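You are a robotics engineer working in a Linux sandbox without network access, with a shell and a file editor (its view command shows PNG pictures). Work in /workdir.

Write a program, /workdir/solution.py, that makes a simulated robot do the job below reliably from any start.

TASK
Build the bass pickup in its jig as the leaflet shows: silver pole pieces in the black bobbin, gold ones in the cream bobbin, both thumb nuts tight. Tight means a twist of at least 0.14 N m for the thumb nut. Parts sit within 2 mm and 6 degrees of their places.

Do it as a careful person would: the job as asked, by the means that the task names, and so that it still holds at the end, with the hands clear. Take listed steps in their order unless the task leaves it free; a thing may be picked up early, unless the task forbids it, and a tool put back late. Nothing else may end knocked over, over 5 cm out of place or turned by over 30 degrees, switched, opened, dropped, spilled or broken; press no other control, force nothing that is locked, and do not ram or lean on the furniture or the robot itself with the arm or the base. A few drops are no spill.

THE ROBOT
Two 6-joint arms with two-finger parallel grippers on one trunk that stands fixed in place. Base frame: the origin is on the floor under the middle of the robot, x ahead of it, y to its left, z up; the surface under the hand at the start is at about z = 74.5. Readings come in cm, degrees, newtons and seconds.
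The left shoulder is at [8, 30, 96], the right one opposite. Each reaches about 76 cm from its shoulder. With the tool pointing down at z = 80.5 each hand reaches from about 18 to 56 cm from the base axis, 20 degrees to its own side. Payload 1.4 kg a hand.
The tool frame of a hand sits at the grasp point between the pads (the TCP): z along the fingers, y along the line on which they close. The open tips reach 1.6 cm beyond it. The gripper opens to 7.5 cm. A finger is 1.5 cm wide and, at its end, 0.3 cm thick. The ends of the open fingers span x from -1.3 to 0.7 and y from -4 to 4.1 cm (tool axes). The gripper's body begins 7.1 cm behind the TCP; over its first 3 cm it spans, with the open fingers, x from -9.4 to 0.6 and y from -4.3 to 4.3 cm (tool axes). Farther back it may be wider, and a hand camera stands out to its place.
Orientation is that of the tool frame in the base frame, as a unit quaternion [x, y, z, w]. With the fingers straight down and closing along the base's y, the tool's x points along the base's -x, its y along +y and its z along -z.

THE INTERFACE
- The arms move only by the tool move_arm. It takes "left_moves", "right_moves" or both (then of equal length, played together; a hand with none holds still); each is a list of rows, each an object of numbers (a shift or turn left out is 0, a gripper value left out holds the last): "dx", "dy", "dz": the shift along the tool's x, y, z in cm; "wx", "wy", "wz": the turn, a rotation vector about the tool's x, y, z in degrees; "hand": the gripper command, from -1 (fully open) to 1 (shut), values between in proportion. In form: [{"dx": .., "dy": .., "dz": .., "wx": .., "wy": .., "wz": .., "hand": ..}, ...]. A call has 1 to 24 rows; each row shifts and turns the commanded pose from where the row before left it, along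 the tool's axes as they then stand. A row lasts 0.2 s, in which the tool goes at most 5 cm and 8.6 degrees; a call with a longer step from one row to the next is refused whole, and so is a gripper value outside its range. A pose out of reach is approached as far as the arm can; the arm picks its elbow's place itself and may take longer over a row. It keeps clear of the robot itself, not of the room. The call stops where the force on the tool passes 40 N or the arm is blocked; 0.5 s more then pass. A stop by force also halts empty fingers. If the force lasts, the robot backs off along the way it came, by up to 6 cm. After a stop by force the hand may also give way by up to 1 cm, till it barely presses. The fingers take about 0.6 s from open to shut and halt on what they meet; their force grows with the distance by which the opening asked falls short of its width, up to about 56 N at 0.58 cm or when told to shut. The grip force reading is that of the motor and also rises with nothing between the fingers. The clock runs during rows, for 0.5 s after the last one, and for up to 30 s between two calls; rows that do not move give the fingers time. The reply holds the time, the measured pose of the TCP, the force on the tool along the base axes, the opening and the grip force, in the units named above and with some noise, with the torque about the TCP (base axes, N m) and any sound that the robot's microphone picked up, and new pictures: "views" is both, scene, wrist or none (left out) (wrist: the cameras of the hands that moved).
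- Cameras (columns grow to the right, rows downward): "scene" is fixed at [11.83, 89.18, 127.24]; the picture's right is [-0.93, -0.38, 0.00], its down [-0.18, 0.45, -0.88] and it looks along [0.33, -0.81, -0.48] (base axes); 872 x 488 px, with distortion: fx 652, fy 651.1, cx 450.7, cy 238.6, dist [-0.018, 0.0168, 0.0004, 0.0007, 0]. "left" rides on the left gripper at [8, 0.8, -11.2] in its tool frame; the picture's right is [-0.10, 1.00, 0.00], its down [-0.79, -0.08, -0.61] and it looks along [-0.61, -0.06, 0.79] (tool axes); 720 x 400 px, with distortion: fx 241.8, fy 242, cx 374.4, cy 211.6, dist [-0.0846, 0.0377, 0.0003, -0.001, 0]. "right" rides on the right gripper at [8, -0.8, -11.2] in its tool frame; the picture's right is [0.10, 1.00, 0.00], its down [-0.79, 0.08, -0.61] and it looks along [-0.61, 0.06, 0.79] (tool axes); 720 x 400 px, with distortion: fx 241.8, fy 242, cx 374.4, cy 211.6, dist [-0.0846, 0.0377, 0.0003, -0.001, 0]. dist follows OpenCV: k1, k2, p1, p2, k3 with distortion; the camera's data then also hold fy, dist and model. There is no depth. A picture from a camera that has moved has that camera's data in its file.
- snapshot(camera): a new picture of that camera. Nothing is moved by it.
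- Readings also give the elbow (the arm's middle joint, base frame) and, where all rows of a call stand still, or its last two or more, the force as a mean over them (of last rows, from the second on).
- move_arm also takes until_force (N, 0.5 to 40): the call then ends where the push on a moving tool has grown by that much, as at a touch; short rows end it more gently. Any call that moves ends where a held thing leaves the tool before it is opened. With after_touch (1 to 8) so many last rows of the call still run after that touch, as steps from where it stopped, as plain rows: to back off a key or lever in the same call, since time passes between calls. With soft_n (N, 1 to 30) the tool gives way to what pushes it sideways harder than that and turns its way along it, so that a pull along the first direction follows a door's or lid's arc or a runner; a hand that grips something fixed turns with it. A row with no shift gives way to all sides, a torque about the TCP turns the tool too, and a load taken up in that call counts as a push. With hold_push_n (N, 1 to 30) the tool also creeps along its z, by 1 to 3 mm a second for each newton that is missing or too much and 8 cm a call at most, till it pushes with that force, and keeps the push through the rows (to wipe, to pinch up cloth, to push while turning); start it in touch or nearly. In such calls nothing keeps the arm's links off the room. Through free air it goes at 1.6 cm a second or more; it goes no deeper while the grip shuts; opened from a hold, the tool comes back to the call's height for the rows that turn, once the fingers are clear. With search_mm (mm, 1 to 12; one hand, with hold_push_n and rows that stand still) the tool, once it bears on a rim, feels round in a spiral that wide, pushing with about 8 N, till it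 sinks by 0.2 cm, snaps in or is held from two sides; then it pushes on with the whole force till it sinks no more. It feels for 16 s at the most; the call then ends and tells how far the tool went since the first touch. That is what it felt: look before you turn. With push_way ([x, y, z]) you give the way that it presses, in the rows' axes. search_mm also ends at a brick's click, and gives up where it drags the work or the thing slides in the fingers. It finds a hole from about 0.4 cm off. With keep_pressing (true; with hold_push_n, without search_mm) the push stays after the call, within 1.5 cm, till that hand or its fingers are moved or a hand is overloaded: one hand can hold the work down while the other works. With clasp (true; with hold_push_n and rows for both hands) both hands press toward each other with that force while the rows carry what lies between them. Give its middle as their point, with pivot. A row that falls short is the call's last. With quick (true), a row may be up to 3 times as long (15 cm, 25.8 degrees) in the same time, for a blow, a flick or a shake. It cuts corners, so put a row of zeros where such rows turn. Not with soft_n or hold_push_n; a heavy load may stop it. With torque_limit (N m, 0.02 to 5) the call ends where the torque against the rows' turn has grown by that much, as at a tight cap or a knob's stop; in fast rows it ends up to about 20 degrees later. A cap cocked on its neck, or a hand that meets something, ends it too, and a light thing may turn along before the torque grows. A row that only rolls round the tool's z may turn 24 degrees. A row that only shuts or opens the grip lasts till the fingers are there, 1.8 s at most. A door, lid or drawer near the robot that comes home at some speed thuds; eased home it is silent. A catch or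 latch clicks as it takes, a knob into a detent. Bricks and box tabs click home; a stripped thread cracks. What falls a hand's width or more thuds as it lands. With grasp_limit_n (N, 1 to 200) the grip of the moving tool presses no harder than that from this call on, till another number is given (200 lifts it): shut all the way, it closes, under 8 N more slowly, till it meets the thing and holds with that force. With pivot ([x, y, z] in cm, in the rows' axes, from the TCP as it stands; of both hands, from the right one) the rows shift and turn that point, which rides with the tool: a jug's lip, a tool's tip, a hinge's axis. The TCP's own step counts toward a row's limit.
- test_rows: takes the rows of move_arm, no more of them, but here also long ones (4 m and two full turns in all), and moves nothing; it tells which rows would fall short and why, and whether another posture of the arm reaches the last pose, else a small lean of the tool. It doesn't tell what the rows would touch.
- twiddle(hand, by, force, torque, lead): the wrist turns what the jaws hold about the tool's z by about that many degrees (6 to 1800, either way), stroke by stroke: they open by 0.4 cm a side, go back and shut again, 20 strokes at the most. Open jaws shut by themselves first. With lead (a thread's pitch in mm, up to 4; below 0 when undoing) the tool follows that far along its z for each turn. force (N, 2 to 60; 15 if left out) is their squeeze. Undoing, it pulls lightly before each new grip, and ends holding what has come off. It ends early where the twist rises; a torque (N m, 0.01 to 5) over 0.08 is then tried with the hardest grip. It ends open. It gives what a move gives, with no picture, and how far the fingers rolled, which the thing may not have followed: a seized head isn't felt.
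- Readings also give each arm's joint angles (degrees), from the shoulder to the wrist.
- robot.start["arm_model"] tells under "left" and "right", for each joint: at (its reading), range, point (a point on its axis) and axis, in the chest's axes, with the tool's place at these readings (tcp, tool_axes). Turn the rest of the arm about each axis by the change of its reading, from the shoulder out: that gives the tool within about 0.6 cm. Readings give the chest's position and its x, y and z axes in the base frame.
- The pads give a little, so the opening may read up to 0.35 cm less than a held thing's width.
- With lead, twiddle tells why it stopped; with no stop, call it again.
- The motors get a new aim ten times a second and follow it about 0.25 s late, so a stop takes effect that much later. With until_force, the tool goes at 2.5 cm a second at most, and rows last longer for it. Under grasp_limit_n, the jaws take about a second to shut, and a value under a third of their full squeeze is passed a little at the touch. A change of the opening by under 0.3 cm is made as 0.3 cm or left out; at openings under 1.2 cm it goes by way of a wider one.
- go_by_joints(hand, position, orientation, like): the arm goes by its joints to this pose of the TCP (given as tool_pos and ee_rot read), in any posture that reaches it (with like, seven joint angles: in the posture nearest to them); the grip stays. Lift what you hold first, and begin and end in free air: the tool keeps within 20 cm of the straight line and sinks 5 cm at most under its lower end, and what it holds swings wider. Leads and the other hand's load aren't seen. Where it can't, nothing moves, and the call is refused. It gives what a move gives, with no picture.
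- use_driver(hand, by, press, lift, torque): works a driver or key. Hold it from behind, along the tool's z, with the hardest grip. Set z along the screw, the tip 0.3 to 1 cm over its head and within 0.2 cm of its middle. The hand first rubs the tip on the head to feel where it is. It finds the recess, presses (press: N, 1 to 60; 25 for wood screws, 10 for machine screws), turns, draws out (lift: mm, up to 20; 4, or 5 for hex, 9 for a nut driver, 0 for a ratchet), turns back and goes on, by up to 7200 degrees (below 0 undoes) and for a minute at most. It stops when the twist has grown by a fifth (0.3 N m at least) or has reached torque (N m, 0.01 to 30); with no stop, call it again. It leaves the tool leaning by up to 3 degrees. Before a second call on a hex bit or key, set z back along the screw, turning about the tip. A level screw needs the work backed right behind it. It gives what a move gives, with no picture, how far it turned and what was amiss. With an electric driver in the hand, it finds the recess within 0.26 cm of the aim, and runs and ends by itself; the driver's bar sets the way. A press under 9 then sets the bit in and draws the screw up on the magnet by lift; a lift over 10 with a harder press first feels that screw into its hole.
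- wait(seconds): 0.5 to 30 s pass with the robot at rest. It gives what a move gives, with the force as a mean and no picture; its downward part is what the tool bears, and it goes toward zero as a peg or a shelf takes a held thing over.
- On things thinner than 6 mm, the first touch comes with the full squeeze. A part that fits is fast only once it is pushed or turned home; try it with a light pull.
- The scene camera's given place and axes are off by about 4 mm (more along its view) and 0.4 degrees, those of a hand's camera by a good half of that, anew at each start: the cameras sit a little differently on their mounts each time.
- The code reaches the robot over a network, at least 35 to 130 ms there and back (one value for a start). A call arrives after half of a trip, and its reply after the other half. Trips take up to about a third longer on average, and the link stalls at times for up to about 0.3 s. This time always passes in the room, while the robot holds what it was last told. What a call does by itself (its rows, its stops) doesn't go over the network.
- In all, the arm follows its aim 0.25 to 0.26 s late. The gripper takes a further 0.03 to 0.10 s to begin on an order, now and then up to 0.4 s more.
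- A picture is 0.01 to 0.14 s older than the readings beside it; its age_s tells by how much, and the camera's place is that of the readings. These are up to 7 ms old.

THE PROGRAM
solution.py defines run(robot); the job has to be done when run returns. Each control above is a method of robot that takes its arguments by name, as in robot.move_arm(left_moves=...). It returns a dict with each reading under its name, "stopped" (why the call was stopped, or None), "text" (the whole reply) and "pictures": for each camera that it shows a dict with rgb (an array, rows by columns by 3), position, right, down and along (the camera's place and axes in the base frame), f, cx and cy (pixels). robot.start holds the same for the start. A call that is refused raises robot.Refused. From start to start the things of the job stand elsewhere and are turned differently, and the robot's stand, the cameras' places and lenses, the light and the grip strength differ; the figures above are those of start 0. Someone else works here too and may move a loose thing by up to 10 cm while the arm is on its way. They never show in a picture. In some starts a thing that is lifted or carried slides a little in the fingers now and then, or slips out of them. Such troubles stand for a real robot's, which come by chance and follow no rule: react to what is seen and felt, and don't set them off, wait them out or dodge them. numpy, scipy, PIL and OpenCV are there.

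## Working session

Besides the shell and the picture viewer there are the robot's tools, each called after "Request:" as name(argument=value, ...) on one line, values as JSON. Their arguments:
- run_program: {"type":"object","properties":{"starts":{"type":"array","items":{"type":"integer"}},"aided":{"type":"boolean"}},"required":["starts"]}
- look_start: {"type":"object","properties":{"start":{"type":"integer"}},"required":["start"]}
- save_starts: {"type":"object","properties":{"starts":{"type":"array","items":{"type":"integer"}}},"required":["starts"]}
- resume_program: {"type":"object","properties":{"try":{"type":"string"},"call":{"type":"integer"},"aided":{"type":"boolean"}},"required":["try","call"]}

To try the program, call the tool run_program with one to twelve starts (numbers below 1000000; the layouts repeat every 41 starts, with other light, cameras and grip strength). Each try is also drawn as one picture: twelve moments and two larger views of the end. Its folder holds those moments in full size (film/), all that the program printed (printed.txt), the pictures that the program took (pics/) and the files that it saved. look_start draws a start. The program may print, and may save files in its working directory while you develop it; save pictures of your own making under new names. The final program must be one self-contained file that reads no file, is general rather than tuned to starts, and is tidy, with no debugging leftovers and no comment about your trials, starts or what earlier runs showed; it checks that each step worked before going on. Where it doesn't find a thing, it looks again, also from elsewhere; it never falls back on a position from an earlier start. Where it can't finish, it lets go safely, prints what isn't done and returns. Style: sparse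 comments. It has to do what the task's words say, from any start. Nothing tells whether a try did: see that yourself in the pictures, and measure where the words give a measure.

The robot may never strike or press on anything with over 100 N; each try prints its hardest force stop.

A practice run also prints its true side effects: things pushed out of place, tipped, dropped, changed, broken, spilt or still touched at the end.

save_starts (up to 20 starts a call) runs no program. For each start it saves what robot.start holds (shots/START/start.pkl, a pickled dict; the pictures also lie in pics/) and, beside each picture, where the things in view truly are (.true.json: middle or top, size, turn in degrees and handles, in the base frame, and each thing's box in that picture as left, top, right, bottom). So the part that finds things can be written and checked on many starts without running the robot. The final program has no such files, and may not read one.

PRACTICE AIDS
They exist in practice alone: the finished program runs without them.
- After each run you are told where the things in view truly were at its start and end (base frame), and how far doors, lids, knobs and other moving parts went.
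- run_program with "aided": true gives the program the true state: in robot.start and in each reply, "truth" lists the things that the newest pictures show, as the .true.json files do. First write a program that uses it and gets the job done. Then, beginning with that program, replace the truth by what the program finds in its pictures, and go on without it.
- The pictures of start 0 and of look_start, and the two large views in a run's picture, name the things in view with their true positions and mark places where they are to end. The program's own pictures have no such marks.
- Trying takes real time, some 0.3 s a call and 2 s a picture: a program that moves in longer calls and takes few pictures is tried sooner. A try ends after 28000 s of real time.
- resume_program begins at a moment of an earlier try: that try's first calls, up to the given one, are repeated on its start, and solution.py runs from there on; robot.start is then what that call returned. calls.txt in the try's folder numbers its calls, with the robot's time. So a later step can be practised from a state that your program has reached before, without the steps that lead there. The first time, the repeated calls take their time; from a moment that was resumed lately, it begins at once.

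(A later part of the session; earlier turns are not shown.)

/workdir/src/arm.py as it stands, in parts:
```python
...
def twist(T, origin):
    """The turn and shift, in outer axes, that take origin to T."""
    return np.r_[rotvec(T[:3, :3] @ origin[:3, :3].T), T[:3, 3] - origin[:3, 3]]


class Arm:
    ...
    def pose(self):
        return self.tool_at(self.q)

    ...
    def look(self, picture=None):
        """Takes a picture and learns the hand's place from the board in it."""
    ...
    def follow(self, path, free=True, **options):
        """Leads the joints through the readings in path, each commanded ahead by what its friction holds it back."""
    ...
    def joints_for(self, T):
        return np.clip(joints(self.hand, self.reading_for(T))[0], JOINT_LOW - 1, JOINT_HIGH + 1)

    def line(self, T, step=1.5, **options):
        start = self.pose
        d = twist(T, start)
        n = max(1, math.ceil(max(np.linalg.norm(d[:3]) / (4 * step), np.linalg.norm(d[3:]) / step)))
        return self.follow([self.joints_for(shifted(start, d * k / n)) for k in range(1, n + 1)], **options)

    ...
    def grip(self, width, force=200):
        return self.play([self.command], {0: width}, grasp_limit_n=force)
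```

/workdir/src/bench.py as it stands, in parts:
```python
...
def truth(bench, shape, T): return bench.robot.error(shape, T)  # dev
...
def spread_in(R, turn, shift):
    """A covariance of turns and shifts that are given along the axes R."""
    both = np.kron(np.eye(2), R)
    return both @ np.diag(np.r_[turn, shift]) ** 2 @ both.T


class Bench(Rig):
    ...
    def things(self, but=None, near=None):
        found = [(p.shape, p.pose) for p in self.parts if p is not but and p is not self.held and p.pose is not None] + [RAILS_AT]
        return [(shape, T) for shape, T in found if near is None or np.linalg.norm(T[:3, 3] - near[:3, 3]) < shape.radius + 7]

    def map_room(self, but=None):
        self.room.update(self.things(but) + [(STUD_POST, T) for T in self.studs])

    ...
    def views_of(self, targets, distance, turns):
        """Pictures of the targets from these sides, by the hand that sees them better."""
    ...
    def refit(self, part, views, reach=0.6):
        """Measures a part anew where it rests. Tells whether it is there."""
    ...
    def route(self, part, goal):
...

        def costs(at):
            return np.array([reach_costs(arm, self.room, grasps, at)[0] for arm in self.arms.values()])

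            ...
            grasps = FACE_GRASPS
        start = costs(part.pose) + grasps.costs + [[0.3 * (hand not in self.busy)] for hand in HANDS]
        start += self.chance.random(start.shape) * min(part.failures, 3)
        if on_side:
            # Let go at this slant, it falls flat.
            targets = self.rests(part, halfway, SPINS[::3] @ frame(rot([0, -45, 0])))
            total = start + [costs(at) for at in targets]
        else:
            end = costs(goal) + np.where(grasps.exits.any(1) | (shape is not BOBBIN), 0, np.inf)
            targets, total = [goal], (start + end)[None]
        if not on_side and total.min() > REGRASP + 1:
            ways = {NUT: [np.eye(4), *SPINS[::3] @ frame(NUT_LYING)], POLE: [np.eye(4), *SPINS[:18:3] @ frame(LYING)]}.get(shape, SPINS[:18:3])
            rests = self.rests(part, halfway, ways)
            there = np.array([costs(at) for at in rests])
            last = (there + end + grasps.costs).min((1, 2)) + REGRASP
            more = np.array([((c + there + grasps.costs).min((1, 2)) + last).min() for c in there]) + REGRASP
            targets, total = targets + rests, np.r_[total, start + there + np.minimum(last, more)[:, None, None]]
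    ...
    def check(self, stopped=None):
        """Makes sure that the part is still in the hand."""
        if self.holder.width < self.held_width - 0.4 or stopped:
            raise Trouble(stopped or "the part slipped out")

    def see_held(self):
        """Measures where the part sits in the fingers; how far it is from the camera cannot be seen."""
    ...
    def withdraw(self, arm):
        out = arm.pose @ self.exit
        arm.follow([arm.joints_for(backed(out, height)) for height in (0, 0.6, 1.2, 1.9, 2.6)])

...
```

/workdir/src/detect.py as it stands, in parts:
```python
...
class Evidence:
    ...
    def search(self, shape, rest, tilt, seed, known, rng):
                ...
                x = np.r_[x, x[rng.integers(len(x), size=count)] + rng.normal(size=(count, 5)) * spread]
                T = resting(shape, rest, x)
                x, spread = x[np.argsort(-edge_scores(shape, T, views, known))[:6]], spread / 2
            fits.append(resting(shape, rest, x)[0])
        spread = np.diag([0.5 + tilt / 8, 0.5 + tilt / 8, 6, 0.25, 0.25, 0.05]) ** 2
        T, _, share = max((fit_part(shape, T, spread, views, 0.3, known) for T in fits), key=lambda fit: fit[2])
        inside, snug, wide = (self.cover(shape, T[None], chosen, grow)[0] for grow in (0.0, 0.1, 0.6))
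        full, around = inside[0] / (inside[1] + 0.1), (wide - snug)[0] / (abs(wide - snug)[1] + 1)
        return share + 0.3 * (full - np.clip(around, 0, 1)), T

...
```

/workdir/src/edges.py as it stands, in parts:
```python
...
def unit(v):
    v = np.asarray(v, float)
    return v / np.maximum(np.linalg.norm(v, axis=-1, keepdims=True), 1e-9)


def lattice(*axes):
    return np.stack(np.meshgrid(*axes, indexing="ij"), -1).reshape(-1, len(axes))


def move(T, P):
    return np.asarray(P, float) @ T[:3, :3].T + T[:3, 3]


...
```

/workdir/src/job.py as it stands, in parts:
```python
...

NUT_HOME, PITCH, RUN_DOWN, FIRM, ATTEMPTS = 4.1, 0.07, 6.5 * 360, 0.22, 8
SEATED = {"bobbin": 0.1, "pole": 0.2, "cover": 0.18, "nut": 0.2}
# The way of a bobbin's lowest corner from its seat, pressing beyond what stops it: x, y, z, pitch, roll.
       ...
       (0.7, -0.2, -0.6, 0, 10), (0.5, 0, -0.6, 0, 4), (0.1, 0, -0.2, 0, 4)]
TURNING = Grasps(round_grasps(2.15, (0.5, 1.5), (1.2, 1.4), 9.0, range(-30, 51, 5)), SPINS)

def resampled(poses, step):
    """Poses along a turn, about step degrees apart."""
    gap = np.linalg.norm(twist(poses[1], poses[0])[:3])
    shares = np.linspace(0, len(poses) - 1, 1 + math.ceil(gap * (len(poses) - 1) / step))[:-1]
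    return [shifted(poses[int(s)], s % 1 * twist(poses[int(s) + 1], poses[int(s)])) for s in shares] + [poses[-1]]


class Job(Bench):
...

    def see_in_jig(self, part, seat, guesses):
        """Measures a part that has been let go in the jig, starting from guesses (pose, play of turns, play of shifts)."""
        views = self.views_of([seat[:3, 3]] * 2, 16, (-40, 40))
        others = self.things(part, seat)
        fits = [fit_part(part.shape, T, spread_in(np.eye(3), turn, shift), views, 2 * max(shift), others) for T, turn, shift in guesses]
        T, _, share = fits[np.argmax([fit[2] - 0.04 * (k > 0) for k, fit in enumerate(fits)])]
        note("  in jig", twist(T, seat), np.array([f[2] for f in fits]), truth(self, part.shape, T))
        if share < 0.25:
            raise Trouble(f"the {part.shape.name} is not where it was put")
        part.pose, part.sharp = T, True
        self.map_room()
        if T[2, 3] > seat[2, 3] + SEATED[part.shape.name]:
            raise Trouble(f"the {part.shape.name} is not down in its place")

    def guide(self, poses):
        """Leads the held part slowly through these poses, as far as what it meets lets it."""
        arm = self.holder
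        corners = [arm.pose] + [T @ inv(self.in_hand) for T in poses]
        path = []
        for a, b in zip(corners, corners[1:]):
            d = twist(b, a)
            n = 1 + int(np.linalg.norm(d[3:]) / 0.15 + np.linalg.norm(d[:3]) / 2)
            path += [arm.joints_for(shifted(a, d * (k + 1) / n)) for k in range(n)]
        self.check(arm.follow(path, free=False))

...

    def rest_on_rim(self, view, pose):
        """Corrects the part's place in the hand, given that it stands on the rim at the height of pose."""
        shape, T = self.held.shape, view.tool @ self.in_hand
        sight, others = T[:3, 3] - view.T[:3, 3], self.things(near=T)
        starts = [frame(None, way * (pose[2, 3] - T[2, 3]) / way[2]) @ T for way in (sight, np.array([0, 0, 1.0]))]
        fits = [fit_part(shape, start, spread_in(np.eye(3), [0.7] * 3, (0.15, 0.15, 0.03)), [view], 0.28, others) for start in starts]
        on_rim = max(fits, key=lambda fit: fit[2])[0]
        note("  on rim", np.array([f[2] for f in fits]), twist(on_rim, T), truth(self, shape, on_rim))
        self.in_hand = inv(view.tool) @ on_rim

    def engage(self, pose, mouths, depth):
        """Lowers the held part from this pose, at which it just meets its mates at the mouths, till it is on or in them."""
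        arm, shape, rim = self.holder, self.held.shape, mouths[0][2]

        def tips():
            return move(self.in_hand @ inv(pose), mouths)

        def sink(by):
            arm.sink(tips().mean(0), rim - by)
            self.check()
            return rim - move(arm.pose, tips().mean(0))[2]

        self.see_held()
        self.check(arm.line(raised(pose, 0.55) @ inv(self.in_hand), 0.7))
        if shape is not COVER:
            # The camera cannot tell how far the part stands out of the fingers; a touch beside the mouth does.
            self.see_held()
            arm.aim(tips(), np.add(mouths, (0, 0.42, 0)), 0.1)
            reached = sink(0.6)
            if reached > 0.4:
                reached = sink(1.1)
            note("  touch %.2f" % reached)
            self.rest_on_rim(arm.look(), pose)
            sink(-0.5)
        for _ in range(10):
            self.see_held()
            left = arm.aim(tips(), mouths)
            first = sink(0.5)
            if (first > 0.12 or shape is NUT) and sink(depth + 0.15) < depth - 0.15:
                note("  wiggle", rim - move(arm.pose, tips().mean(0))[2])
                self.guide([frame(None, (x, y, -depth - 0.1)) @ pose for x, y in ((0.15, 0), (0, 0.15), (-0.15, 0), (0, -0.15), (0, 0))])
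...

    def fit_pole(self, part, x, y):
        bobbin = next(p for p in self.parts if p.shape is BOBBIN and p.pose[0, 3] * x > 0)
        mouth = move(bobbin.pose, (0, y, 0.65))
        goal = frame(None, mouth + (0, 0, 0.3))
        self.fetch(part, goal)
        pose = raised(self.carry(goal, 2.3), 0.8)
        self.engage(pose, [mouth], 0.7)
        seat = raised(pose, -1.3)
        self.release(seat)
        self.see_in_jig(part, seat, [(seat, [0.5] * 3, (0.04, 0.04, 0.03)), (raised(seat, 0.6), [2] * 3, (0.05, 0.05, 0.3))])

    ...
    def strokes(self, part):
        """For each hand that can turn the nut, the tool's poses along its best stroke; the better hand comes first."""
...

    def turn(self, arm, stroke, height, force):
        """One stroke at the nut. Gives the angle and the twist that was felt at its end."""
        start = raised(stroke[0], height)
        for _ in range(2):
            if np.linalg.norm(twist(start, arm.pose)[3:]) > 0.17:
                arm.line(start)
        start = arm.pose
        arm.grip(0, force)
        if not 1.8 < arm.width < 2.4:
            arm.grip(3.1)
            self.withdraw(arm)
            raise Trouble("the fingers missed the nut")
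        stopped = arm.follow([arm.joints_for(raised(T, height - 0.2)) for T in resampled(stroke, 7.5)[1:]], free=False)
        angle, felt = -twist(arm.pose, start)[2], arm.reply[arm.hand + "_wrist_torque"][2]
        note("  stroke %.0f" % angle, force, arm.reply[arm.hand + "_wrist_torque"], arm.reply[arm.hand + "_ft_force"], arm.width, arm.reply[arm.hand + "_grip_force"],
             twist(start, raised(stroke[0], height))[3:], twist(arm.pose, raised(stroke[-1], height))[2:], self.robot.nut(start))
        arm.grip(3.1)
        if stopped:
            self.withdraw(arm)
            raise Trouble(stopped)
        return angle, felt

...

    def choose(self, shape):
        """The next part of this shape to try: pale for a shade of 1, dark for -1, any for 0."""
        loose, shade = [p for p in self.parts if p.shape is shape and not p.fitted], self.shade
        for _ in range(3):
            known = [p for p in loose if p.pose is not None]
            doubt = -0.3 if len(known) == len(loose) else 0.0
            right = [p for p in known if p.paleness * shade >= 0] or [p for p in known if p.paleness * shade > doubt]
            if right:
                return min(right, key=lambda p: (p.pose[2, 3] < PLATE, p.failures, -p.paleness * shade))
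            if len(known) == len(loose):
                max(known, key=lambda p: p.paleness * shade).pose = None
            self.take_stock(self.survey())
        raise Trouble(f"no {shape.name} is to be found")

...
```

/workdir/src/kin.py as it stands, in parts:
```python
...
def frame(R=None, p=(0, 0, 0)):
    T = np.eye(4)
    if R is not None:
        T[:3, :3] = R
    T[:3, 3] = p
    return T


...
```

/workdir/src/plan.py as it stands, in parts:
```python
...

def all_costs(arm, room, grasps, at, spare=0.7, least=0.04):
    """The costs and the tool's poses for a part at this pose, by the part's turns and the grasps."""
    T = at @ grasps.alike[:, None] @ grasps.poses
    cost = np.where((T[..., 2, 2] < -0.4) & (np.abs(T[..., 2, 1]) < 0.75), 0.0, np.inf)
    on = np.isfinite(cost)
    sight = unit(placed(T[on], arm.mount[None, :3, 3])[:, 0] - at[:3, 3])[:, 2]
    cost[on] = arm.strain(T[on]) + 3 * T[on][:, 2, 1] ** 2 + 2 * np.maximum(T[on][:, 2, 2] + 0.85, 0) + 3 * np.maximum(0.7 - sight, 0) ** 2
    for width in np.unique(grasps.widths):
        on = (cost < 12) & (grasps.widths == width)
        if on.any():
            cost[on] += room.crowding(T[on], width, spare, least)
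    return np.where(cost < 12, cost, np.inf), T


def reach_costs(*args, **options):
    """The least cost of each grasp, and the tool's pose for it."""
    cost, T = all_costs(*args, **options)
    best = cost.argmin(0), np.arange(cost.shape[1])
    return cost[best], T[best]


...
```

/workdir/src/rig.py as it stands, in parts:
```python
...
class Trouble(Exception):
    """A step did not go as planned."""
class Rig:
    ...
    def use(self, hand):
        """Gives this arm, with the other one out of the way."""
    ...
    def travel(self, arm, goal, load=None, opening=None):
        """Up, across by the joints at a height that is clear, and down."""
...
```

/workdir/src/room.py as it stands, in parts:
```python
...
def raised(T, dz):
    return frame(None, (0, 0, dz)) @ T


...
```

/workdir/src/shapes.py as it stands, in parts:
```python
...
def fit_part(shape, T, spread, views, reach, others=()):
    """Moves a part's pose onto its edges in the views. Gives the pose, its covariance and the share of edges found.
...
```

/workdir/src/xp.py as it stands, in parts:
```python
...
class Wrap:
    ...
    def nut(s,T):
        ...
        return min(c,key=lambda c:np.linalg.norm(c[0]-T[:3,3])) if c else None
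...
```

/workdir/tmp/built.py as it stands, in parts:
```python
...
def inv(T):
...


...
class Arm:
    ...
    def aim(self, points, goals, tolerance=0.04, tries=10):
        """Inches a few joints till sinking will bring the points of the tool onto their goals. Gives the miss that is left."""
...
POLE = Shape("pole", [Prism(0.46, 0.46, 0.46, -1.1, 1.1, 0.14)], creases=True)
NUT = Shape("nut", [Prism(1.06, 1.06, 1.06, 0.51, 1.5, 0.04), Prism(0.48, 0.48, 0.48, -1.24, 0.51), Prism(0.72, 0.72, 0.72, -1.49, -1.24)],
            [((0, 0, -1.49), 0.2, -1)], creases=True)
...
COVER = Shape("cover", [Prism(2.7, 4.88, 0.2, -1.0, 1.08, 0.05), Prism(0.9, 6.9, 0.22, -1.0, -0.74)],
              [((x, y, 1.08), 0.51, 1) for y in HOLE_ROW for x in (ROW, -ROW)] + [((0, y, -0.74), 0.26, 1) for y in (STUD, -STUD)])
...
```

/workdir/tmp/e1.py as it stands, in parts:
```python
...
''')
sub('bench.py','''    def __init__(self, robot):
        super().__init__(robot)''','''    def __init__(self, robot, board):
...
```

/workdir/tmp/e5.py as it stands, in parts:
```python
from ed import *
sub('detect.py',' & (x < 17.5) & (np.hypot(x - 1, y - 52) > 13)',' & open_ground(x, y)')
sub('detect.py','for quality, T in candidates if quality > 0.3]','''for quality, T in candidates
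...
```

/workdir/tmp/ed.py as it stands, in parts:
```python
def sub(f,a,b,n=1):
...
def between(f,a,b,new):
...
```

```bash
cd /workdir; cp -r src old/src_2130; cat tmp/ed.py; cat runs/05[0-9]*/log.txt | awk '/^>>>/{on=index($0,"nut")} on&&/  peck/' | awk '{printf "%s/%s/%s ", $5,$7,$9}'; echo; cat runs/05[0-9]*/log.txt | awk '/^>>>/{on=index($0,"cover")} on&&/  peck/' | awk '{printf "%s/%s/%s ", $5,$7,$9}'; echo;  cat runs/05[3-9]*/log.txt | awk '/^>>>/{on=index($0,"pole")} on&&/  peck/' | awk '{printf "%s:%s/%s ", $3,$5,$7}'; cat runs/05[3-9]*/log.txt | grep "  touch" | awk '{printf "%s ",$2}'
```

```text
def sub(f,a,b,n=1):
    f='/workdir/src/'+f; s=open(f).read(); assert a in s,(f,a); open(f,'w').write(s.replace(a,b,n))
def between(f,a,b,new):
    f='/workdir/src/'+f; s=open(f).read(); i=s.index(a); j=s.index(b,i) if b else len(s); open(f,'w').write(s[:i]+new+s[j:])
0.25/0.60/0.68 0.35/0.57/0.67 0.52/0.58/0.61 0.20/0.53/0.64 0.22/0.54/0.71 0.11/0.04/-0.00 0.08/0.02/-0.17 0.00/-0.03/-0.10 0.10/0.01/-0.02 0.08/0.50/0.16 0.06/0.06/0.11 -0.03/0.07/0.51 0.04/0.02/0.53 0.04/0.00/0.55 0.00/0.01/0.52 0.20/0.53/0.54 0.46/0.83/0.82 0.13/0.53/0.57 0.07/0.58/0.60 0.42/0.59/0.56 0.11/-0.01/-0.63 0.06/0.00/-0.54 0.43/0.48/0.56 0.31/0.60/0.76 0.43/0.98/1.08 -0.04/0.01/-0.33 -0.05/0.01/-0.09 -0.04/0.01/0.04 -0.04/-0.01/-0.03 -0.03/0.01/-0.06 -0.06/-0.00/-0.04 0.04/0.01/0.01 -0.01/0.00/0.12 -0.02/-0.00/-0.02 -0.00/0.01/0.13 0.41/0.59/0.57 0.08/0.08/0.22 0.11/0.64/0.71 
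0.08/0.06/0.04 0.17/0.54/0.55 0.35/0.63/0.65 0.22/0.53/0.55 0.38/0.58/0.61 0.22/0.67/0.67 0.52/0.72/0.73 0.41/0.62/0.63 
0.02:0.09/0.09 0.02:0.30/0.65 0.03:0.36/0.99 0.06:0.12/0.69 0.04:0.38/0.60 0.03:0.11/0.08 0.04:0.06/-0.08 0.02:0.43/0.62 0.04:0.41/0.79 0.01:0.22/0.59 0.04:0.14/0.89 0.01:0.28/0.56 0.13:0.14/0.71 0.04:0.24/0.58 0.02:0.30/0.78 0.01:0.33/0.71 0.02:0.43/0.71 0.04:0.41/0.70 0.01:0.49/0.81 0.02:0.16/0.79 0.03:0.14/0.81 0.03:0.34/0.58 0.05:0.09/0.01 0.03:0.20/0.54 0.02:0.08/0.09 0.02:0.35/0.58 0.02:0.07/0.03 0.03:0.06/0.03 0.02:0.06/0.03 0.01:0.07/0.01 0.03:0.01/-0.00 0.03:0.06/0.03 0.03:-0.02/0.00 0.03:0.10/0.06 0.03:0.07/0.02 0.03:0.02/0.02 0.01:0.21/0.61 0.03:0.09/0.08 0.04:0.38/0.60 0.04:0.35/0.70 0.03:0.48/0.91 0.01:0.47/0.71 0.05:0.19/0.80 0.03:0.25/0.57 0.03:0.39/0.70 0.02:0.33/0.65 0.03:0.07/0.00 0.03:0.19/0.56 0.04:0.26/0.67 0.04:0.25/0.61 0.08:0.14/0.72 0.03:0.11/-0.00 0.09:-0.01/-0.15 0.02:0.12/0.12 0.05:0.13/0.62 0.03:0.01/0.01 0.03:0.23/0.70 0.10:0.31/0.60 0.03:0.38/0.60 0.04:0.19/0.71 0.03:0.02/-0.00 0.04:0.08/0.01 0.01:0.27/0.72 0.08:0.26/0.50 0.04:0.26/0.59 0.01:0.31/0.73 0.08:0.42/0.52 0.03:0.07/0.01 0.01:0.54/0.70 0.03:0.30/0.62 0.03:0.06/0.02 0.17:0.04/-0.02 0.13:0.43/0.77 0.17:0.05/-0.03 0.06:0.00/-0.02 0.02:0.05/-0.00 0.04:0.05/0.03 0.11:0.01/-0.03 0.07:0.01/-0.02 0.03:0.04/0.02 0.02:0.06/-0.00 0.04:0.07/0.02 0.03:0.06/0.01 0.10:0.06/0.09 0.15:-0.03/-0.07 0.11:0.24/0.84 0.22:0.08/0.01 0.02:0.20/0.80 0.03:0.41/0.66 0.03:0.23/0.76 0.07:0.09/0.09 0.05:0.05/0.02 0.03:0.08/0.10 0.01:-0.06/-0.14 0.03:0.08/0.02 0.04:-0.05/-0.07 0.00:0.06/0.03 0.02:0.08/0.03 0.03:0.02/0.07 0.09:0.07/0.02 0.02:0.17/0.85 0.04:0.11/0.09 0.01:0.33/0.56 0.01:0.29/0.68 0.07:0.26/0.81 0.01:0.29/0.85 0.02:0.35/0.58 0.01:0.18/0.60 0.59 0.04 0.10 -0.01 0.17 0.10 0.06 0.04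 0.26 0.09 0.31 0.00 0.31 0.14 0.61 0.08 0.12 0.09 0.08 0.27 0.03 0.04 0.04 0.00 0.02 -0.04 -0.06 0.08 0.09 0.06 -0.01 0.04 -0.05 -0.34 0.00 0.07 0.02 0.02 0.13 0.06 0.04 -0.02 0.15 -0.04 0.06 0.09 0.16 0.10 -0.03 0.11 0.01 -0.01 0.14 0.03 0.06 0.04 0.02 0.10 0.05 0.02 0.05 0.06 0.29 0.06 0.08 0.09 -0.25 0.07 0.01 0.09 0.07 0.07 -0.01 0.25 -0.59 0.22 0.09 0.19 
```

```bash
cd /workdir/tmp; cat > e9.py <<'E'
from ed import *
between('job.py','    def see_in_jig','    def guide','''    def see_in_jig(self, part, seat, guesses):
        """Measures a part that has been let go in the jig, starting from guesses (pose, play of turns, play of shifts)."""
        (rise, least), views, others = SEATED[part.shape.name], [], self.things(part, seat)
        for sides in ((-40, 40), (70, 0, -70)):
            views += self.views_of([seat[:3, 3]] * 3, 16, sides)
            fits = [fit_part(part.shape, T, spread_in(np.eye(3), turn, shift), views, 2 * max(shift), others) for T, turn, shift in guesses]
            T, _, share = fits[np.argmax([fit[2] - 0.04 * (k > 0) for k, fit in enumerate(fits)])]
            note("  in jig", twist(T, seat), np.array([f[2] for f in fits]), truth(self, part.shape, T))
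            if share > least and T[2, 3] < seat[2, 3] + rise:
                break
        if share < least:
            raise Trouble(f"the {part.shape.name} is not where it was put")
        part.pose, part.sharp = T, True
        self.map_room()
        if T[2, 3] > seat[2, 3] + rise:
            raise Trouble(f"the {part.shape.name} is not down in its place")

''')
sub('job.py','''SEATED = {"bobbin": 0.1, "pole": 0.2, "cover": 0.18, "nut": 0.2}''','''# How far a part may stand above its seat, and the share of its outline that has to show there.
SEATED = {"bobbin": (0.1, 0.25), "pole": (0.2, 0.36), "cover": (0.18, 0.3), "nut": (0.2, 0.3)}''')
between('job.py','    def rest_on_rim','    def fit_pole','''    def rest_on_rim(self, view, pose):
        """Corrects the part's place in the hand, given that it stands on the rim at the height of pose."""
        shape, T = self.held.shape, view.tool @ self.in_hand
        sight, rise, others = unit(T[:3, 3] - view.T[:3, 3]), pose[2, 3] - T[2, 3], self.things(near=T)
        starts = [frame(None, (*along * sight[:2], rise)) @ T for along in (np.clip(rise / min(sight[2], -0.1), -0.5, 0.5), 0)]
        fits = [fit_part(shape, start, spread_in(np.eye(3), [0.7] * 3, (0.15, 0.15, 0.03)), [view], 0.28, others) for start in starts]
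        on_rim = max(fits, key=lambda fit: fit[2])[0]
        note("  on rim", np.array([f[2] for f in fits]), twist(on_rim, T), "sight %.2f" % sight[2], truth(self, shape, on_rim))
        self.in_hand = inv(view.tool) @ on_rim

    def engage(self, pose, mouths, depth):
        """Lowers the held part from this pose, at which it just meets its mates at the mouths, till it is on or in them."""
        arm, shape, mouths, rim = self.holder, self.held.shape, np.array(mouths), mouths[0][2]

        def tips():
            return move(self.in_hand @ inv(pose), mouths)

        def sink(by):
            arm.sink(tips().mean(0), rim - by)
            self.check()
            return rim - move(arm.pose, tips().mean(0))[2]

        def touch_beside():
            """The camera cannot tell how far the part stands out of the fingers; a touch beside the mouth does."""
            self.see_held()
            arm.aim(tips(), mouths + 0.42 * (np.copysign(away, (away[0], mouths[0, 1], 0)) if shape is NUT else away), 0.1)
            if sink(0.6) > 0.4:
                sink(1.1)
            self.rest_on_rim(arm.look(), pose)
            sink(-0.5)

        self.see_held()
        self.check(arm.line(raised(pose, 0.55) @ inv(self.in_hand), 0.7))
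        away = unit((pose - arm.pose @ arm.mount)[:3, 3] * [1, 1, 0])
        hope = np.exp(50 * (DITHER @ away) ** 2 - 100 * (DITHER ** 2).sum(1))
        for peck in range(12):
            if shape is not COVER and peck % 3 == 0:
                touch_beside()
            if shape is COVER or peck % 3 == 0:
                self.see_held()
            else:
                arm.look()
            arm.aim(tips(), mouths + DITHER[hope.argmax()])
            caught = sink(0.5) > 0.12
            tried = (move(arm.pose, tips()) - mouths).mean(0)
            note("  tried", DITHER[hope.argmax()], tried)
            hope *= 1 - 0.85 * np.exp(-130 * ((DITHER - tried)[:, :2] ** 2).sum(1))
            if (caught or shape is NUT) and sink(depth + 0.15) < depth - 0.15:
                note("  wiggle", rim - move(arm.pose, tips().mean(0))[2])
                self.guide([frame(None, (x, y, -depth - 0.1)) @ pose for x, y in ((0.15, 0), (0, 0.15), (-0.15, 0), (0, -0.15), (0, 0))])
            view = arm.look()
            T = view.tool @ self.in_hand
            spread = spread_in(np.eye(3), [0.7] * 3, (0.04, 0.04, 0.3))
            inside = fit_part(shape, frame(T[:3, :3], (*pose[:2, 3], T[2, 3])), spread, [view], 0.4, self.things(near=T))[0]
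            felt, seen = pose[2, 3] - T[2, 3], pose[2, 3] - inside[2, 3]
            note("  peck felt %.2f seen %.2f" % (felt, seen), "T", twist(T, pose), truth(self, shape, pose), arm.q)
            beside = np.linalg.norm(T[:2, 3] - pose[:2, 3]) > 0.3 and felt > depth + 0.15
            if felt > 0.3 and seen > 0.3 and not beside:
                self.in_hand = inv(view.tool) @ inside
                return
            if shape is COVER and felt < 0.3:
                self.rest_on_rim(view, pose)
            sink(-0.5)
        raise Trouble(f"the {shape.name} will not go on")

''')
sub('job.py','TURNING = ','DITHER = lattice(np.linspace(-0.24, 0.24, 25), np.linspace(-0.24, 0.24, 25), [0])\nTURNING = ')
sub('job.py','[(seat, [0.5] * 3, (0.04, 0.04, 0.03)), (raised(seat, 0.6), [2] * 3, (0.05, 0.05, 0.3))])',
 '[(raised(seat, z), [0.5 + z] * 3, (0.1, 0.1, 0.03 + z / 10)) for z in (0.0, 0.7, 1.3)])')
between('job.py','    def turn(self','    def choose','''    def turn(self, arm, stroke, height, force, idle=None):
        """One stroke at the nut and back; gives the angle and the twists felt. With the idle twist, it feels its way and ends once the nut holds."""
        start = raised(stroke[0], height)
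        for _ in range(2):
            if np.linalg.norm(twist(start, arm.pose)[3:]) > 0.17:
                arm.line(start)
        start, poses, twists = arm.pose, resampled(stroke, 8.0), []
        arm.grip(0, force)
        stopped = None if 1.8 < arm.width < 2.4 else "the fingers missed the nut"
        done = 1
        for end in [len(poses)] if idle is None else range(2, len(poses) + 1):
            if stopped or idle is not None and sum(t > idle + 0.1 for t in twists) > 4:
                break
            stopped, done = arm.follow([arm.joints_for(raised(T, height - 0.2)) for T in poses[done:end]], free=False), end
            twists.append(arm.reply[arm.hand + "_wrist_torque"][2])
        angle = -twist(arm.pose, start)[2]
        note("  stroke %.0f" % angle, force, twists, arm.width, twist(start, raised(stroke[0], height))[3:], self.robot.nut(start))
        arm.grip(3.1)
        if stopped:
            self.withdraw(arm)
            raise Trouble(stopped)
        arm.follow([arm.joints_for(raised(poses[k], height + 0.1 * (k > 0))) for k in range(done - 2, -1, -1)])
        return angle, twists

    def tighten(self, part):
        """Runs the nut down, then goes on with a hard grip till several strokes have met a twist well above what is asked."""
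        for arm, stroke in self.strokes(part):
            self.use(arm.hand)
            self.exit = np.eye(4)
            self.travel(arm, raised(stroke[0], 3.0), opening=3.1)
            arm.look()
            arm.follow([arm.joints_for(raised(T, 3.0)) for T in stroke[1:3]])
            idle, firm, slack = [arm.reply[arm.hand + "_wrist_torque"][2]], 0, 0
            for count in range(200):
                height, feeling = max(0.4 - PITCH * self.turned / 360, 0), self.turned > RUN_DOWN
                if count == 0:
                    arm.follow([arm.joints_for(raised(stroke[0], height + h)) for h in (2.6, 2.1, 1.1, 0)])
                if count % 5 == 0 or count == 1:
                    self.refit(part, [arm.look()], 0.3)
                if count == QUICK: return self.withdraw(arm)  # dev
                angle, twists = self.turn(arm, stroke, height, *(48 + 4 * slack, np.median(idle)) if feeling else [33])
                self.turned += angle
                part.pose[2, 3] = NUT_HOME + height
                if not feeling:
                    idle += twists
                elif np.mean(sorted(twists)[-2:]) > np.median(idle) + FIRM:
                    firm += 1
                else:
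                    slack += 1
                if firm > 3 or slack > 8:
                    break
            self.withdraw(arm)
            home = frame(None, (*part.pose[:2, 3], NUT_HOME))
            self.see_in_jig(part, home, [(home, [0.5] * 3, (0.06, 0.06, 0.15))])
            if firm > 3:
                self.turned = 0.0
                return
        raise Trouble("the nut does not feel tight")

''')
sub('job.py','4.1, 0.07, 6.5 * 360, 0.22, 8\n','4.1, 0.07, 6.0 * 360, 0.16, 8\nQUICK = None  # dev\n')
sub('plan.py','def all_costs(arm, room, grasps, at, spare=0.7, least=0.04):','def all_costs(arm, room, grasps, at, spare=0.7, least=0.04, steep=3):')
sub('plan.py','by the part\'s turns and the grasps."""','by the part\'s turns and the grasps; steep weighs the need to see it from above."""')
sub('plan.py','+ 3 * np.maximum(0.7 - sight, 0) ** 2','+ steep * np.maximum(0.7 - sight, 0) ** 2')
sub('bench.py','''        def costs(at):
            return np.array([reach_costs(arm, self.room, grasps, at)[0] for''','''        def costs(at, **options):
            return np.array([reach_costs(arm, self.room, grasps, at, **options)[0] for''')
sub('bench.py','end = costs(goal) + np.where','end = costs(goal, steep=40 if shape in (POLE, NUT) else 3) + np.where')
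sub('detect.py','''        return share + 0.3 * (full - np.clip(around, 0, 1)), T''','''        far = min(np.linalg.norm(T[:3, 3] - view.T[:3, 3]) for view in views)
        return share + 0.3 * (full - np.clip(around, 0, 1)) - 0.01 * max(far - 35, 0), T''')
E
python e9.py; python ../src/build.py; cat routes.py
```

```text
unused set()
[] 2087 lines; longest 160
import sys; sys.path.insert(0,'/workdir/src'); sys.path.insert(0,'/workdir/tmp')
from xp import *
import bench,json,glob
Arm.sync=lambda s:None
class Fake:
    def __init__(s,i): s.start=pickle.load(open(f'/workdir/shots/{i}/start.pkl','rb'))
sh={s.name:s for s in (POLE,NUT,BOBBIN,COVER)}
lim=float(sys.argv[1])
for n in sys.argv[2:]:
    j=Job(Fake(n)); B,K=pickle.load(open(f'/workdir/tmp/known_{n}.pkl','rb')); print('==',n,j.board[:2,3],len(K))
    for name,T,c in K:
        p=next(p for p in j.parts if p.shape is sh[name] and p.pose is None); p.pose=T
    for p in j.parts:
        if p.pose is None: continue
        goal=frame(None,{'bobbin':(.8,.4,3.9),'cover':(0,0,4.1),'nut':(0,STUD,4.5),'pole':(ROW,2.85,3.9)}[p.shape.name])
        out=[]; bench.note=lambda *a:out.append(' '.join(map(str,a)))
        try:
            j.route(p,goal)
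            if float(out[0].split('cost ')[1].split()[0])>lim: print(out[0].replace('  ',' '))
        except Trouble as t: print(t,p.pose[:3,3],p.pose[:3,2],move(j.board,p.pose[:3,3]))
```

```bash
cd /workdir; ./go 'import job; job.QUICK=1; job.ATTEMPTS=5; play(begin(robot))'
```

```text
(no output)
```

Request:
run_program(starts=[47,59,45,64,74,60,43,56], aided=true)

```text
start 47: the program ran to its end; ended at 1365 s after 898 calls; force stops 0; side effects: none; picture: runs/061_start47/film.png
truly, at the start (base frame, cm): wound bobbin middle [43.8, 5.2, 75.7], turned 175.0 degrees; pole piece middle [47.0, 27.2, 76.5], turned 167.0 degrees; pole piece middle [45.2, -9.8, 75.6], turned -80.0 degrees; pole piece middle [42.5, 34.3, 75.6], turned -60.0 degrees; pole piece middle [41.4, 12.7, 75.6], turned 146.0 degrees; wound bobbin middle [71.2, 3.6, 76.0], turned -72.0 degrees; pole piece middle [49.5, -8.7, 76.5], turned 141.0 degrees; pole piece middle [48.6, -25.2, 76.5], turned -89.0 degrees; pole piece middle [45.1, -31.5, 75.6], turned -53.0 degrees; pole piece middle [47.3, 16.4, 76.5], turned -179.0 degrees; bass pickup cover middle [70.0, -20.5, 76.4], turned -3.0 degrees; thumb nut middle [56.8, -18.9, 76.5], turned 32.0 degrees; thumb nut middle [50.0, -35.5, 75.6], turned -127.0 degrees; pickup baseplate middle [59.5, 0.0, 78.2], turned -90.0 degrees; pickup kit board middle [59.5, 0.0, 76.1], turned -90.0 degrees
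truly, at the end (base frame, cm): pole piece middle [58.3, -2.8, 78.8], turned -138.0 degrees; pole piece middle [58.3, 0.9, 78.8], turned -101.0 degrees; pole piece middle [58.3, 2.8, 78.8], turned -128.0 degrees; pole piece middle [58.3, -1.0, 78.8], turned 107.0 degrees; pole piece middle [60.7, -1.0, 78.8], turned -149.0 degrees; pole piece middle [60.7, 0.9, 78.8], turned 30.0 degrees; pole piece middle [60.6, -2.8, 78.8], turned -106.0 degrees; pole piece middle [60.7, 2.9, 78.8], turned -129.0 degrees; bass pickup cover middle [59.5, 0.0, 78.7], turned 90.0 degrees; thumb nut middle [59.5, 6.1, 79.9], turned 138.0 degrees; thumb nut middle [59.5, -6.1, 79.9], turned 40.0 degrees; yellow band t-shirt middle [61.2, 50.8, 78.0], its own corners (two of the hem, then the upper outer ends) [[65.4, 53.5, 74.6], [61.4, 49.8, 74.6], [49.9, 53.5, 74.6], [58.2, 54.4, 74.6]], the middle of its top edge [58.0, 52.9, 80.3], 16% lying open
truly, parts that move: piano eighth octave c key slides from 0 (shut) to 10 (open) mm: -0 at the start, -0 to -0 on the way, -0 at the end; piano seventh octave b key slides from 0 (shut) to 10 (open) mm: -0 at the start, -0 to -0 on the way, -0 at the end; piano seventh octave a key slides from 0 (shut) to 10 (open) mm: -0 at the start, -0 to -0 on the way, -0 at the end
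fitted 13 failures 1 calls 898

start 59: the program ran to its end; ended at 1341 s after 1001 calls; force stops 0; side effects: none; picture: runs/061_start59/film.png
truly, at the start (base frame, cm): wound bobbin middle [44.6, 11.6, 75.8], turned -117.0 degrees; pole piece middle [53.4, 3.7, 76.5], turned 39.0 degrees; pole piece middle [48.9, -31.8, 76.5], turned 109.0 degrees; pole piece middle [48.6, 31.1, 75.6], turned -79.0 degrees; pole piece middle [47.4, 22.2, 76.5], turned 71.0 degrees; wound bobbin middle [69.2, 5.9, 76.0], turned -158.0 degrees; pole piece middle [48.5, -22.7, 76.5], turned -37.0 degrees; pole piece middle [46.5, -12.7, 76.5], turned -117.0 degrees; pole piece middle [37.6, -15.9, 75.6], turned -122.0 degrees; pole piece middle [60.8, 8.3, 76.5], turned 5.0 degrees; bass pickup cover middle [64.4, -20.6, 76.4], turned 0.0 degrees; thumb nut middle [49.8, -38.2, 75.6], turned 36.0 degrees; thumb nut middle [57.0, -33.6, 76.5], turned 10.0 degrees; pickup baseplate middle [59.5, -5.0, 78.2], turned -90.0 degrees; pickup kit board middle [59.5, -5.0, 76.1], turned -90.0 degrees
truly, at the end (base frame, cm): wound bobbin middle [58.3, -5.1, 78.3], turned 90.0 degrees; pole piece middle [58.3, -2.2, 78.8], turned 38.0 degrees; pole piece middle [58.3, -7.9, 78.8], turned 3.0 degrees; pole piece middle [58.3, -4.1, 78.8], turned -147.0 degrees; pole piece middle [58.3, -6.0, 78.8], turned -103.0 degrees; wound bobbin middle [60.6, -5.1, 78.3], turned 90.0 degrees; pole piece middle [60.7, -7.9, 78.8], turned -117.0 degrees; pole piece middle [60.7, -4.1, 78.8], turned 156.0 degrees; pole piece middle [60.7, -2.3, 78.8], turned -75.0 degrees; pole piece middle [60.7, -6.0, 78.8], turned -124.0 degrees; bass pickup cover middle [59.5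, -5.1, 78.7], turned -90.0 degrees; thumb nut middle [59.5, -11.2, 79.9], turned -76.0 degrees; thumb nut middle [59.5, 1.0, 79.9], turned 135.0 degrees; yellow band t-shirt middle [61.2, 45.8, 78.0], its own corners (two of the hem, then the upper outer ends) [[65.4, 48.4, 74.6], [61.5, 44.7, 74.6], [49.9, 48.5, 74.6], [58.2, 49.4, 74.6]], the middle of its top edge [58.0, 47.9, 80.3], 16% lying open
truly, parts that move: piano eighth octave c key slides from 0 (shut) to 10 (open) mm: -0 at the start, -0 to -0 on the way, -0 at the end; piano seventh octave b key slides from 0 (shut) to 10 (open) mm: -0 at the start, -0 to -0 on the way, -0 at the end; piano seventh octave a key slides from 0 (shut) to 10 (open) mm: -0 at the start, -0 to -0 on the way, -0 at the end
fitted 13 failures 3 calls 1001

start 45: the program ran to its end; ended at 1550 s after 1218 calls; force stops 0; side effects: none; picture: runs/061_start45/film.png
truly, at the start (base frame, cm): wound bobbin middle [36.9, 18.5, 75.1], turned 74.0 degrees; pole piece middle [50.1, 17.6, 76.5], turned 116.0 degrees; pole piece middle [50.0, -9.8, 76.5], turned -54.0 degrees; pole piece middle [50.9, 35.0, 76.5], turned 107.0 degrees; pole piece middle [48.5, 39.3, 75.6], turned -161.0 degrees; wound bobbin middle [74.9, 14.6, 75.1], turned -91.0 degrees; pole piece middle [47.6, -25.0, 76.5], turned 12.0 degrees; pole piece middle [49.8, -19.5, 76.5], turned 112.0 degrees; pole piece middle [47.3, -11.6, 76.5], turned 25.0 degrees; pole piece middle [56.4, 15.9, 76.5], turned -161.0 degrees; bass pickup cover middle [68.4, -10.0, 76.4], turned 172.0 degrees; thumb nut middle [43.7, 4.0, 75.6], turned -26.0 degrees; thumb nut middle [57.2, -15.4, 76.5], turned -52.0 degrees; pickup baseplate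 middle [59.5, 5.0, 78.2], turned -90.0 degrees; pickup kit board middle [59.5, 5.0, 76.1], turned -90.0 degrees
truly, at the end (base frame, cm): pole piece middle [58.3, 4.0, 78.8], turned 168.0 degrees; pole piece middle [58.3, 5.9, 78.8], turned -38.0 degrees; pole piece middle [58.3, 7.8, 78.8], turned 84.0 degrees; pole piece middle [58.3, 2.1, 78.8], turned 164.0 degrees; pole piece middle [60.7, 5.9, 78.8], turned -88.0 degrees; pole piece middle [60.7, 4.0, 78.8], turned 169.0 degrees; pole piece middle [60.6, 7.8, 78.8], turned 53.0 degrees; pole piece middle [60.7, 2.1, 78.8], turned -123.0 degrees; bass pickup cover middle [59.4, 4.9, 78.7], turned -90.0 degrees; thumb nut middle [59.5, 11.0, 79.9], turned 11.0 degrees; thumb nut middle [59.5, -1.2, 79.9], turned -158.0 degrees
truly, parts that move: piano eighth octave c key slides from 0 (shut) to 10 (open) mm: -0 at the start, -0 to -0 on the way, -0 at the end; piano seventh octave b key slides from 0 (shut) to 10 (open) mm: -0 at the start, -0 to -0 on the way, -0 at the end; piano seventh octave a key slides from 0 (shut) to 10 (open) mm: -0 at the start, -0 to -0 on the way, -0 at the end
fitted 13 failures 3 calls 1218

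start 64: the program ran to its end; ended at 1332 s after 909 calls; force stops 0; side effects: none; picture: runs/061_start64/film.png
truly, at the start (base frame, cm): wound bobbin middle [48.0, 37.0, 75.9], turned 93.0 degrees; pole piece middle [50.4, 21.7, 76.5], turned -156.0 degrees; pole piece middle [46.7, -21.2, 76.5], turned 156.0 degrees; pole piece middle [42.7, 27.3, 75.6], turned -21.0 degrees; pole piece middle [50.5, 13.0, 76.5], turned -146.0 degrees; wound bobbin middle [75.0, 8.4, 75.1], turned 87.0 degrees; pole piece middle [40.9, -2.7, 75.6], turned -8.0 degrees; pole piece middle [49.8, -3.6, 76.5], turned -85.0 degrees; pole piece middle [46.8, -16.5, 76.5], turned -73.0 degrees; pole piece middle [50.5, 9.3, 76.5], turned 17.0 degrees; bass pickup cover middle [67.1, -16.8, 76.4], turned -112.0 degrees; thumb nut middle [51.3, 0.4, 76.5], turned -127.0 degrees; thumb nut middle [58.8, -13.3, 76.5], turned -162.0 degrees; pickup baseplate middle [59.5, 5.0, 78.2], turned -90.0 degrees; pickup kit board middle [59.5, 5.0, 76.1], turned -90.0 degrees
truly, at the end (base frame, cm): pole piece middle [58.3, 2.2, 78.8], turned 99.0 degrees; pole piece middle [58.4, 5.9, 78.8], turned 133.0 degrees; pole piece middle [58.4, 7.9, 78.8], turned -124.0 degrees; pole piece middle [58.4, 4.0, 78.8], turned 124.0 degrees; pole piece middle [60.7, 4.0, 78.8], turned 83.0 degrees; pole piece middle [60.7, 6.0, 78.8], turned -36.0 degrees; pole piece middle [60.7, 2.1, 78.8], turned -59.0 degrees; pole piece middle [60.7, 7.9, 78.8], turned -101.0 degrees; bass pickup cover middle [59.5, 5.0, 78.7], turned -90.0 degrees; thumb nut middle [59.5, -1.1, 79.9], turned 112.0 degrees; thumb nut middle [59.6, 11.1, 79.9], turned -12.0 degrees
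truly, parts that move: piano eighth octave c key slides from 0 (shut) to 10 (open) mm: -0 at the start, -0 to -0 on the way, -0 at the end
fitted 13 failures 1 calls 909

start 74: the program ran to its end; ended at 1810 s after 1148 calls; force stops 0; side effects: none; picture: runs/061_start74/film.png
truly, at the start (base frame, cm): wound bobbin middle [46.7, 7.6, 76.0], turned 24.0 degrees; pole piece middle [49.4, 29.1, 76.5], turned 80.0 degrees; pole piece middle [37.6, -19.7, 75.6], turned 108.0 degrees; pole piece middle [46.8, 18.4, 76.5], turned 21.0 degrees; pole piece middle [42.0, 19.4, 75.6], turned -164.0 degrees; wound bobbin middle [74.2, 13.3, 75.7], turned 84.0 degrees; pole piece middle [48.5, -16.1, 76.5], turned 175.0 degrees; pole piece middle [48.5, -12.8, 76.5], turned 62.0 degrees; pole piece middle [45.9, -32.0, 75.6], turned -79.0 degrees; pole piece middle [48.9, 21.0, 76.5], turned 112.0 degrees; bass pickup cover middle [71.9, -4.9, 76.4], turned -102.0 degrees; thumb nut middle [45.4, -2.6, 75.8], turned 123.0 degrees; thumb nut middle [48.2, 0.1, 76.5], turned -89.0 degrees; pickup baseplate middle [59.5, 0.0, 78.2], turned -90.0 degrees; pickup kit board middle [59.5, 0.0, 76.1], turned -90.0 degrees
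truly, at the end (base frame, cm): pole piece middle [58.3, -1.0, 78.8], turned 77.0 degrees; pole piece middle [58.3, 2.8, 78.8], turned 125.0 degrees; pole piece middle [58.3, -2.9, 78.8], turned 117.0 degrees; pole piece middle [58.3, 0.9, 78.8], turned -171.0 degrees; pole piece middle [60.7, -1.0, 78.8], turned -120.0 degrees; pole piece middle [60.7, 0.9, 78.8], turned 65.0 degrees; pole piece middle [60.7, 2.7, 78.8], turned -132.0 degrees; pole piece middle [60.7, -2.9, 78.8], turned -28.0 degrees; bass pickup cover middle [59.5, -0.1, 78.7], turned -90.0 degrees; thumb nut middle [59.5, 6.0, 79.9], turned -130.0 degrees; thumb nut middle [59.5, -6.2, 79.9], turned 178.0 degrees; yellow band t-shirt middle [61.2, 50.8, 78.0], its own corners (two of the hem, then the upper outer ends) [[65.4, 53.4, 74.6], [61.5, 49.7, 74.6], [49.9, 53.5, 74.6], [58.2, 54.4, 74.6]], the middle of its top edge [58.0, 52.9, 80.3], 16% lying open
truly, parts that move: piano eighth octave c key slides from 0 (shut) to 10 (open) mm: -0 at the start, -0 to -0 on the way, -0 at the end
fitted 13 failures 2 calls 1148

start 60: the program ran to its end; ended at 1357 s after 1037 calls; force stops 0; side effects: none; picture: runs/061_start60/film.png
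truly, at the start (base frame, cm): wound bobbin middle [55.7, 14.0, 76.0], turned -97.0 degrees; pole piece middle [45.5, 25.2, 76.5], turned 150.0 degrees; pole piece middle [42.1, -18.9, 76.5], turned 68.0 degrees; pole piece middle [43.0, 3.4, 76.5], turned 105.0 degrees; pole piece middle [54.0, 7.0, 76.5], turned 78.0 degrees; wound bobbin middle [68.8, 10.6, 75.7], turned -90.0 degrees; pole piece middle [42.4, -15.8, 76.5], turned -42.0 degrees; pole piece middle [46.5, -33.3, 76.5], turned -156.0 degrees; pole piece middle [35.5, -17.0, 75.6], turned -134.0 degrees; pole piece middle [44.2, 9.0, 76.5], turned 176.0 degrees; bass pickup cover middle [63.3, -12.9, 76.4], turned 104.0 degrees; thumb nut middle [47.7, -8.5, 76.5], turned 174.0 degrees; thumb nut middle [50.7, -15.7, 76.5], turned 140.0 degrees; pickup baseplate middle [54.5, -5.0, 78.2], turned -90.0 degrees; pickup kit board middle [54.5, -5.0, 76.1], turned -90.0 degrees
truly, at the end (base frame, cm): wound bobbin middle [53.3, -5.1, 78.3], turned -90.0 degrees; pole piece middle [53.3, -6.0, 78.8], turned 87.0 degrees; pole piece middle [53.3, -2.2, 78.8], turned -95.0 degrees; pole piece middle [53.3, -7.9, 78.8], turned -146.0 degrees; pole piece middle [53.3, -4.1, 78.8], turned 38.0 degrees; wound bobbin middle [55.7, -5.0, 78.3], turned 90.0 degrees; pole piece middle [55.7, -7.9, 78.8], turned 133.0 degrees; pole piece middle [55.7, -6.0, 78.8], turned -120.0 degrees; pole piece middle [55.7, -2.2, 78.8], turned -7.0 degrees; pole piece middle [55.7, -4.1, 78.8], turned -154.0 degrees; bass pickup cover middle [54.5, -5.0, 78.7], turned 90.0 degrees; thumb nut middle [47.7, -8.3, 76.5], turned 85.0 degrees; thumb nut middle [54.5, -11.2, 79.9], turned 138.0 degrees; yellow band t-shirt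 middle [56.2, 45.8, 78.0], its own corners (two of the hem, then the upper outer ends) [[60.4, 48.4, 74.6], [56.5, 44.7, 74.6], [44.9, 48.5, 74.6], [53.2, 49.4, 74.6]], the middle of its top edge [53.0, 47.9, 80.3], 16% lying open
truly, parts that move: piano eighth octave c key slides from 0 (shut) to 10 (open) mm: -0 at the start, -0 to -0 on the way, -0 at the end
fitted 12 failures 5 calls 1037

start 43: the program ran to its end; ended at 1117 s after 870 calls; force stops 0; side effects: none; picture: runs/061_start43/film.png
truly, at the start (base frame, cm): wound bobbin middle [55.7, 19.0, 76.0], turned -97.0 degrees; pole piece middle [35.0, 9.7, 75.6], turned 120.0 degrees; pole piece middle [49.4, -6.3, 76.5], turned 97.0 degrees; pole piece middle [43.4, 19.8, 76.5], turned 109.0 degrees; pole piece middle [53.1, 34.0, 75.6], turned -61.0 degrees; wound bobbin middle [63.6, 9.0, 76.0], turned -177.0 degrees; pole piece middle [47.8, -32.2, 75.0], turned 179.0 degrees; pole piece middle [41.2, -20.0, 76.5], turned -74.0 degrees; pole piece middle [42.8, -17.6, 76.5], turned -13.0 degrees; pole piece middle [44.3, 28.5, 76.5], turned -124.0 degrees; bass pickup cover middle [64.4, -14.8, 76.4], turned 75.0 degrees; thumb nut middle [45.2, 0.9, 76.5], turned -107.0 degrees; thumb nut middle [54.4, -30.3, 76.5], turned -131.0 degrees; pickup baseplate middle [54.5, 0.0, 78.2], turned -90.0 degrees; pickup kit board middle [54.5, 0.0, 76.1], turned -90.0 degrees
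truly, at the end (base frame, cm): pole piece middle [53.3, -1.0, 78.8], turned -46.0 degrees; pole piece middle [53.4, 2.8, 78.8], turned 136.0 degrees; pole piece middle [53.3, 0.9, 78.8], turned 48.0 degrees; pole piece middle [53.3, -2.9, 78.8], turned -132.0 degrees; pole piece middle [55.7, 2.9, 78.8], turned -11.0 degrees; pole piece middle [55.7, -1.0, 78.8], turned 169.0 degrees; pole piece middle [55.7, -2.9, 78.8], turned -151.0 degrees; pole piece middle [55.7, 0.9, 78.8], turned 101.0 degrees; bass pickup cover middle [54.6, -0.1, 78.7], turned 90.0 degrees; thumb nut middle [54.5, -6.1, 79.9], turned 100.0 degrees; thumb nut middle [54.5, 6.1, 79.9], turned 114.0 degrees; yellow band t-shirt middle [56.2, 50.8, 78.0], its own corners (two of the hem, then the upper outer ends) [[60.4, 53.4, 74.6], [56.5, 49.7, 74.6], [44.9, 53.5, 74.6], [53.2, 54.4, 74.6]], the middle of its top edge [53.0, 52.9, 80.3], 16% lying open
truly, parts that move: piano eighth octave c key slides from 0 (shut) to 10 (open) mm: -0 at the start, -0 to -0 on the way, -0 at the end; piano seventh octave b key slides from 0 (shut) to 10 (open) mm: -0 at the start, -0 to -0 on the way, -0 at the end
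fitted 13 failures 1 calls 870

start 56: the program ran to its end; ended at 1397 s after 1061 calls; force stops 0; side effects: none; picture: runs/061_start56/film.png
truly, at the start (base frame, cm): wound bobbin middle [47.7, 34.8, 75.6], turned 134.0 degrees; pole piece middle [38.3, 7.9, 75.6], turned -97.0 degrees; pole piece middle [50.8, -25.2, 76.5], turned 144.0 degrees; pole piece middle [45.4, 22.5, 75.6], turned -5.0 degrees; pole piece middle [49.2, 12.9, 76.5], turned -48.0 degrees; wound bobbin middle [65.4, 11.6, 76.0], turned 164.0 degrees; pole piece middle [46.3, -33.2, 75.0], turned 2.0 degrees; pole piece middle [46.6, -25.7, 76.5], turned 76.0 degrees; pole piece middle [49.9, -16.6, 76.5], turned -25.0 degrees; pole piece middle [56.8, 34.8, 75.6], turned -52.0 degrees; bass pickup cover middle [68.4, -9.1, 76.4], turned -71.0 degrees; thumb nut middle [46.9, -2.7, 76.5], turned -161.0 degrees; thumb nut middle [48.8, -35.6, 75.5], turned 107.0 degrees; pickup baseplate middle [59.5, 0.0, 78.2], turned -90.0 degrees; pickup kit board middle [59.5, 0.0, 76.1], turned -90.0 degrees
truly, at the end (base frame, cm): pole piece middle [58.3, 2.9, 78.8], turned -19.0 degrees; pole piece middle [58.3, -2.9, 78.8], turned -180.0 degrees; pole piece middle [58.3, -1.0, 78.8], turned 32.0 degrees; pole piece middle [58.3, 1.0, 78.8], turned 24.0 degrees; pole piece middle [60.6, 2.9, 78.8], turned -124.0 degrees; pole piece middle [60.7, -2.9, 78.8], turned -173.0 degrees; pole piece middle [60.7, -1.0, 78.8], turned 24.0 degrees; pole piece middle [60.7, 0.9, 78.8], turned -161.0 degrees; bass pickup cover middle [59.4, 0.0, 78.7], turned -90.0 degrees; thumb nut middle [59.5, -6.1, 79.9], turned -167.0 degrees; thumb nut middle [59.5, 6.1, 79.9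], turned -180.0 degrees; yellow band t-shirt middle [61.2, 50.8, 78.0], its own corners (two of the hem, then the upper outer ends) [[65.4, 53.5, 74.6], [61.4, 49.8, 74.6], [49.9, 53.5, 74.6], [58.2, 54.4, 74.6]], the middle of its top edge [58.0, 52.9, 80.3], 16% lying open
truly, parts that move: piano eighth octave c key slides from 0 (shut) to 10 (open) mm: -0 at the start, -0 to -0 on the way, -0 at the end; piano seventh octave b key slides from 0 (shut) to 10 (open) mm: -0 at the start, -0 to -0 on the way, -0 at the end; piano seventh octave a key slides from 0 (shut) to 10 (open) mm: -0 at the start, -0 to -0 on the way, -0 at the end
fitted 13 failures 2 calls 1061
```

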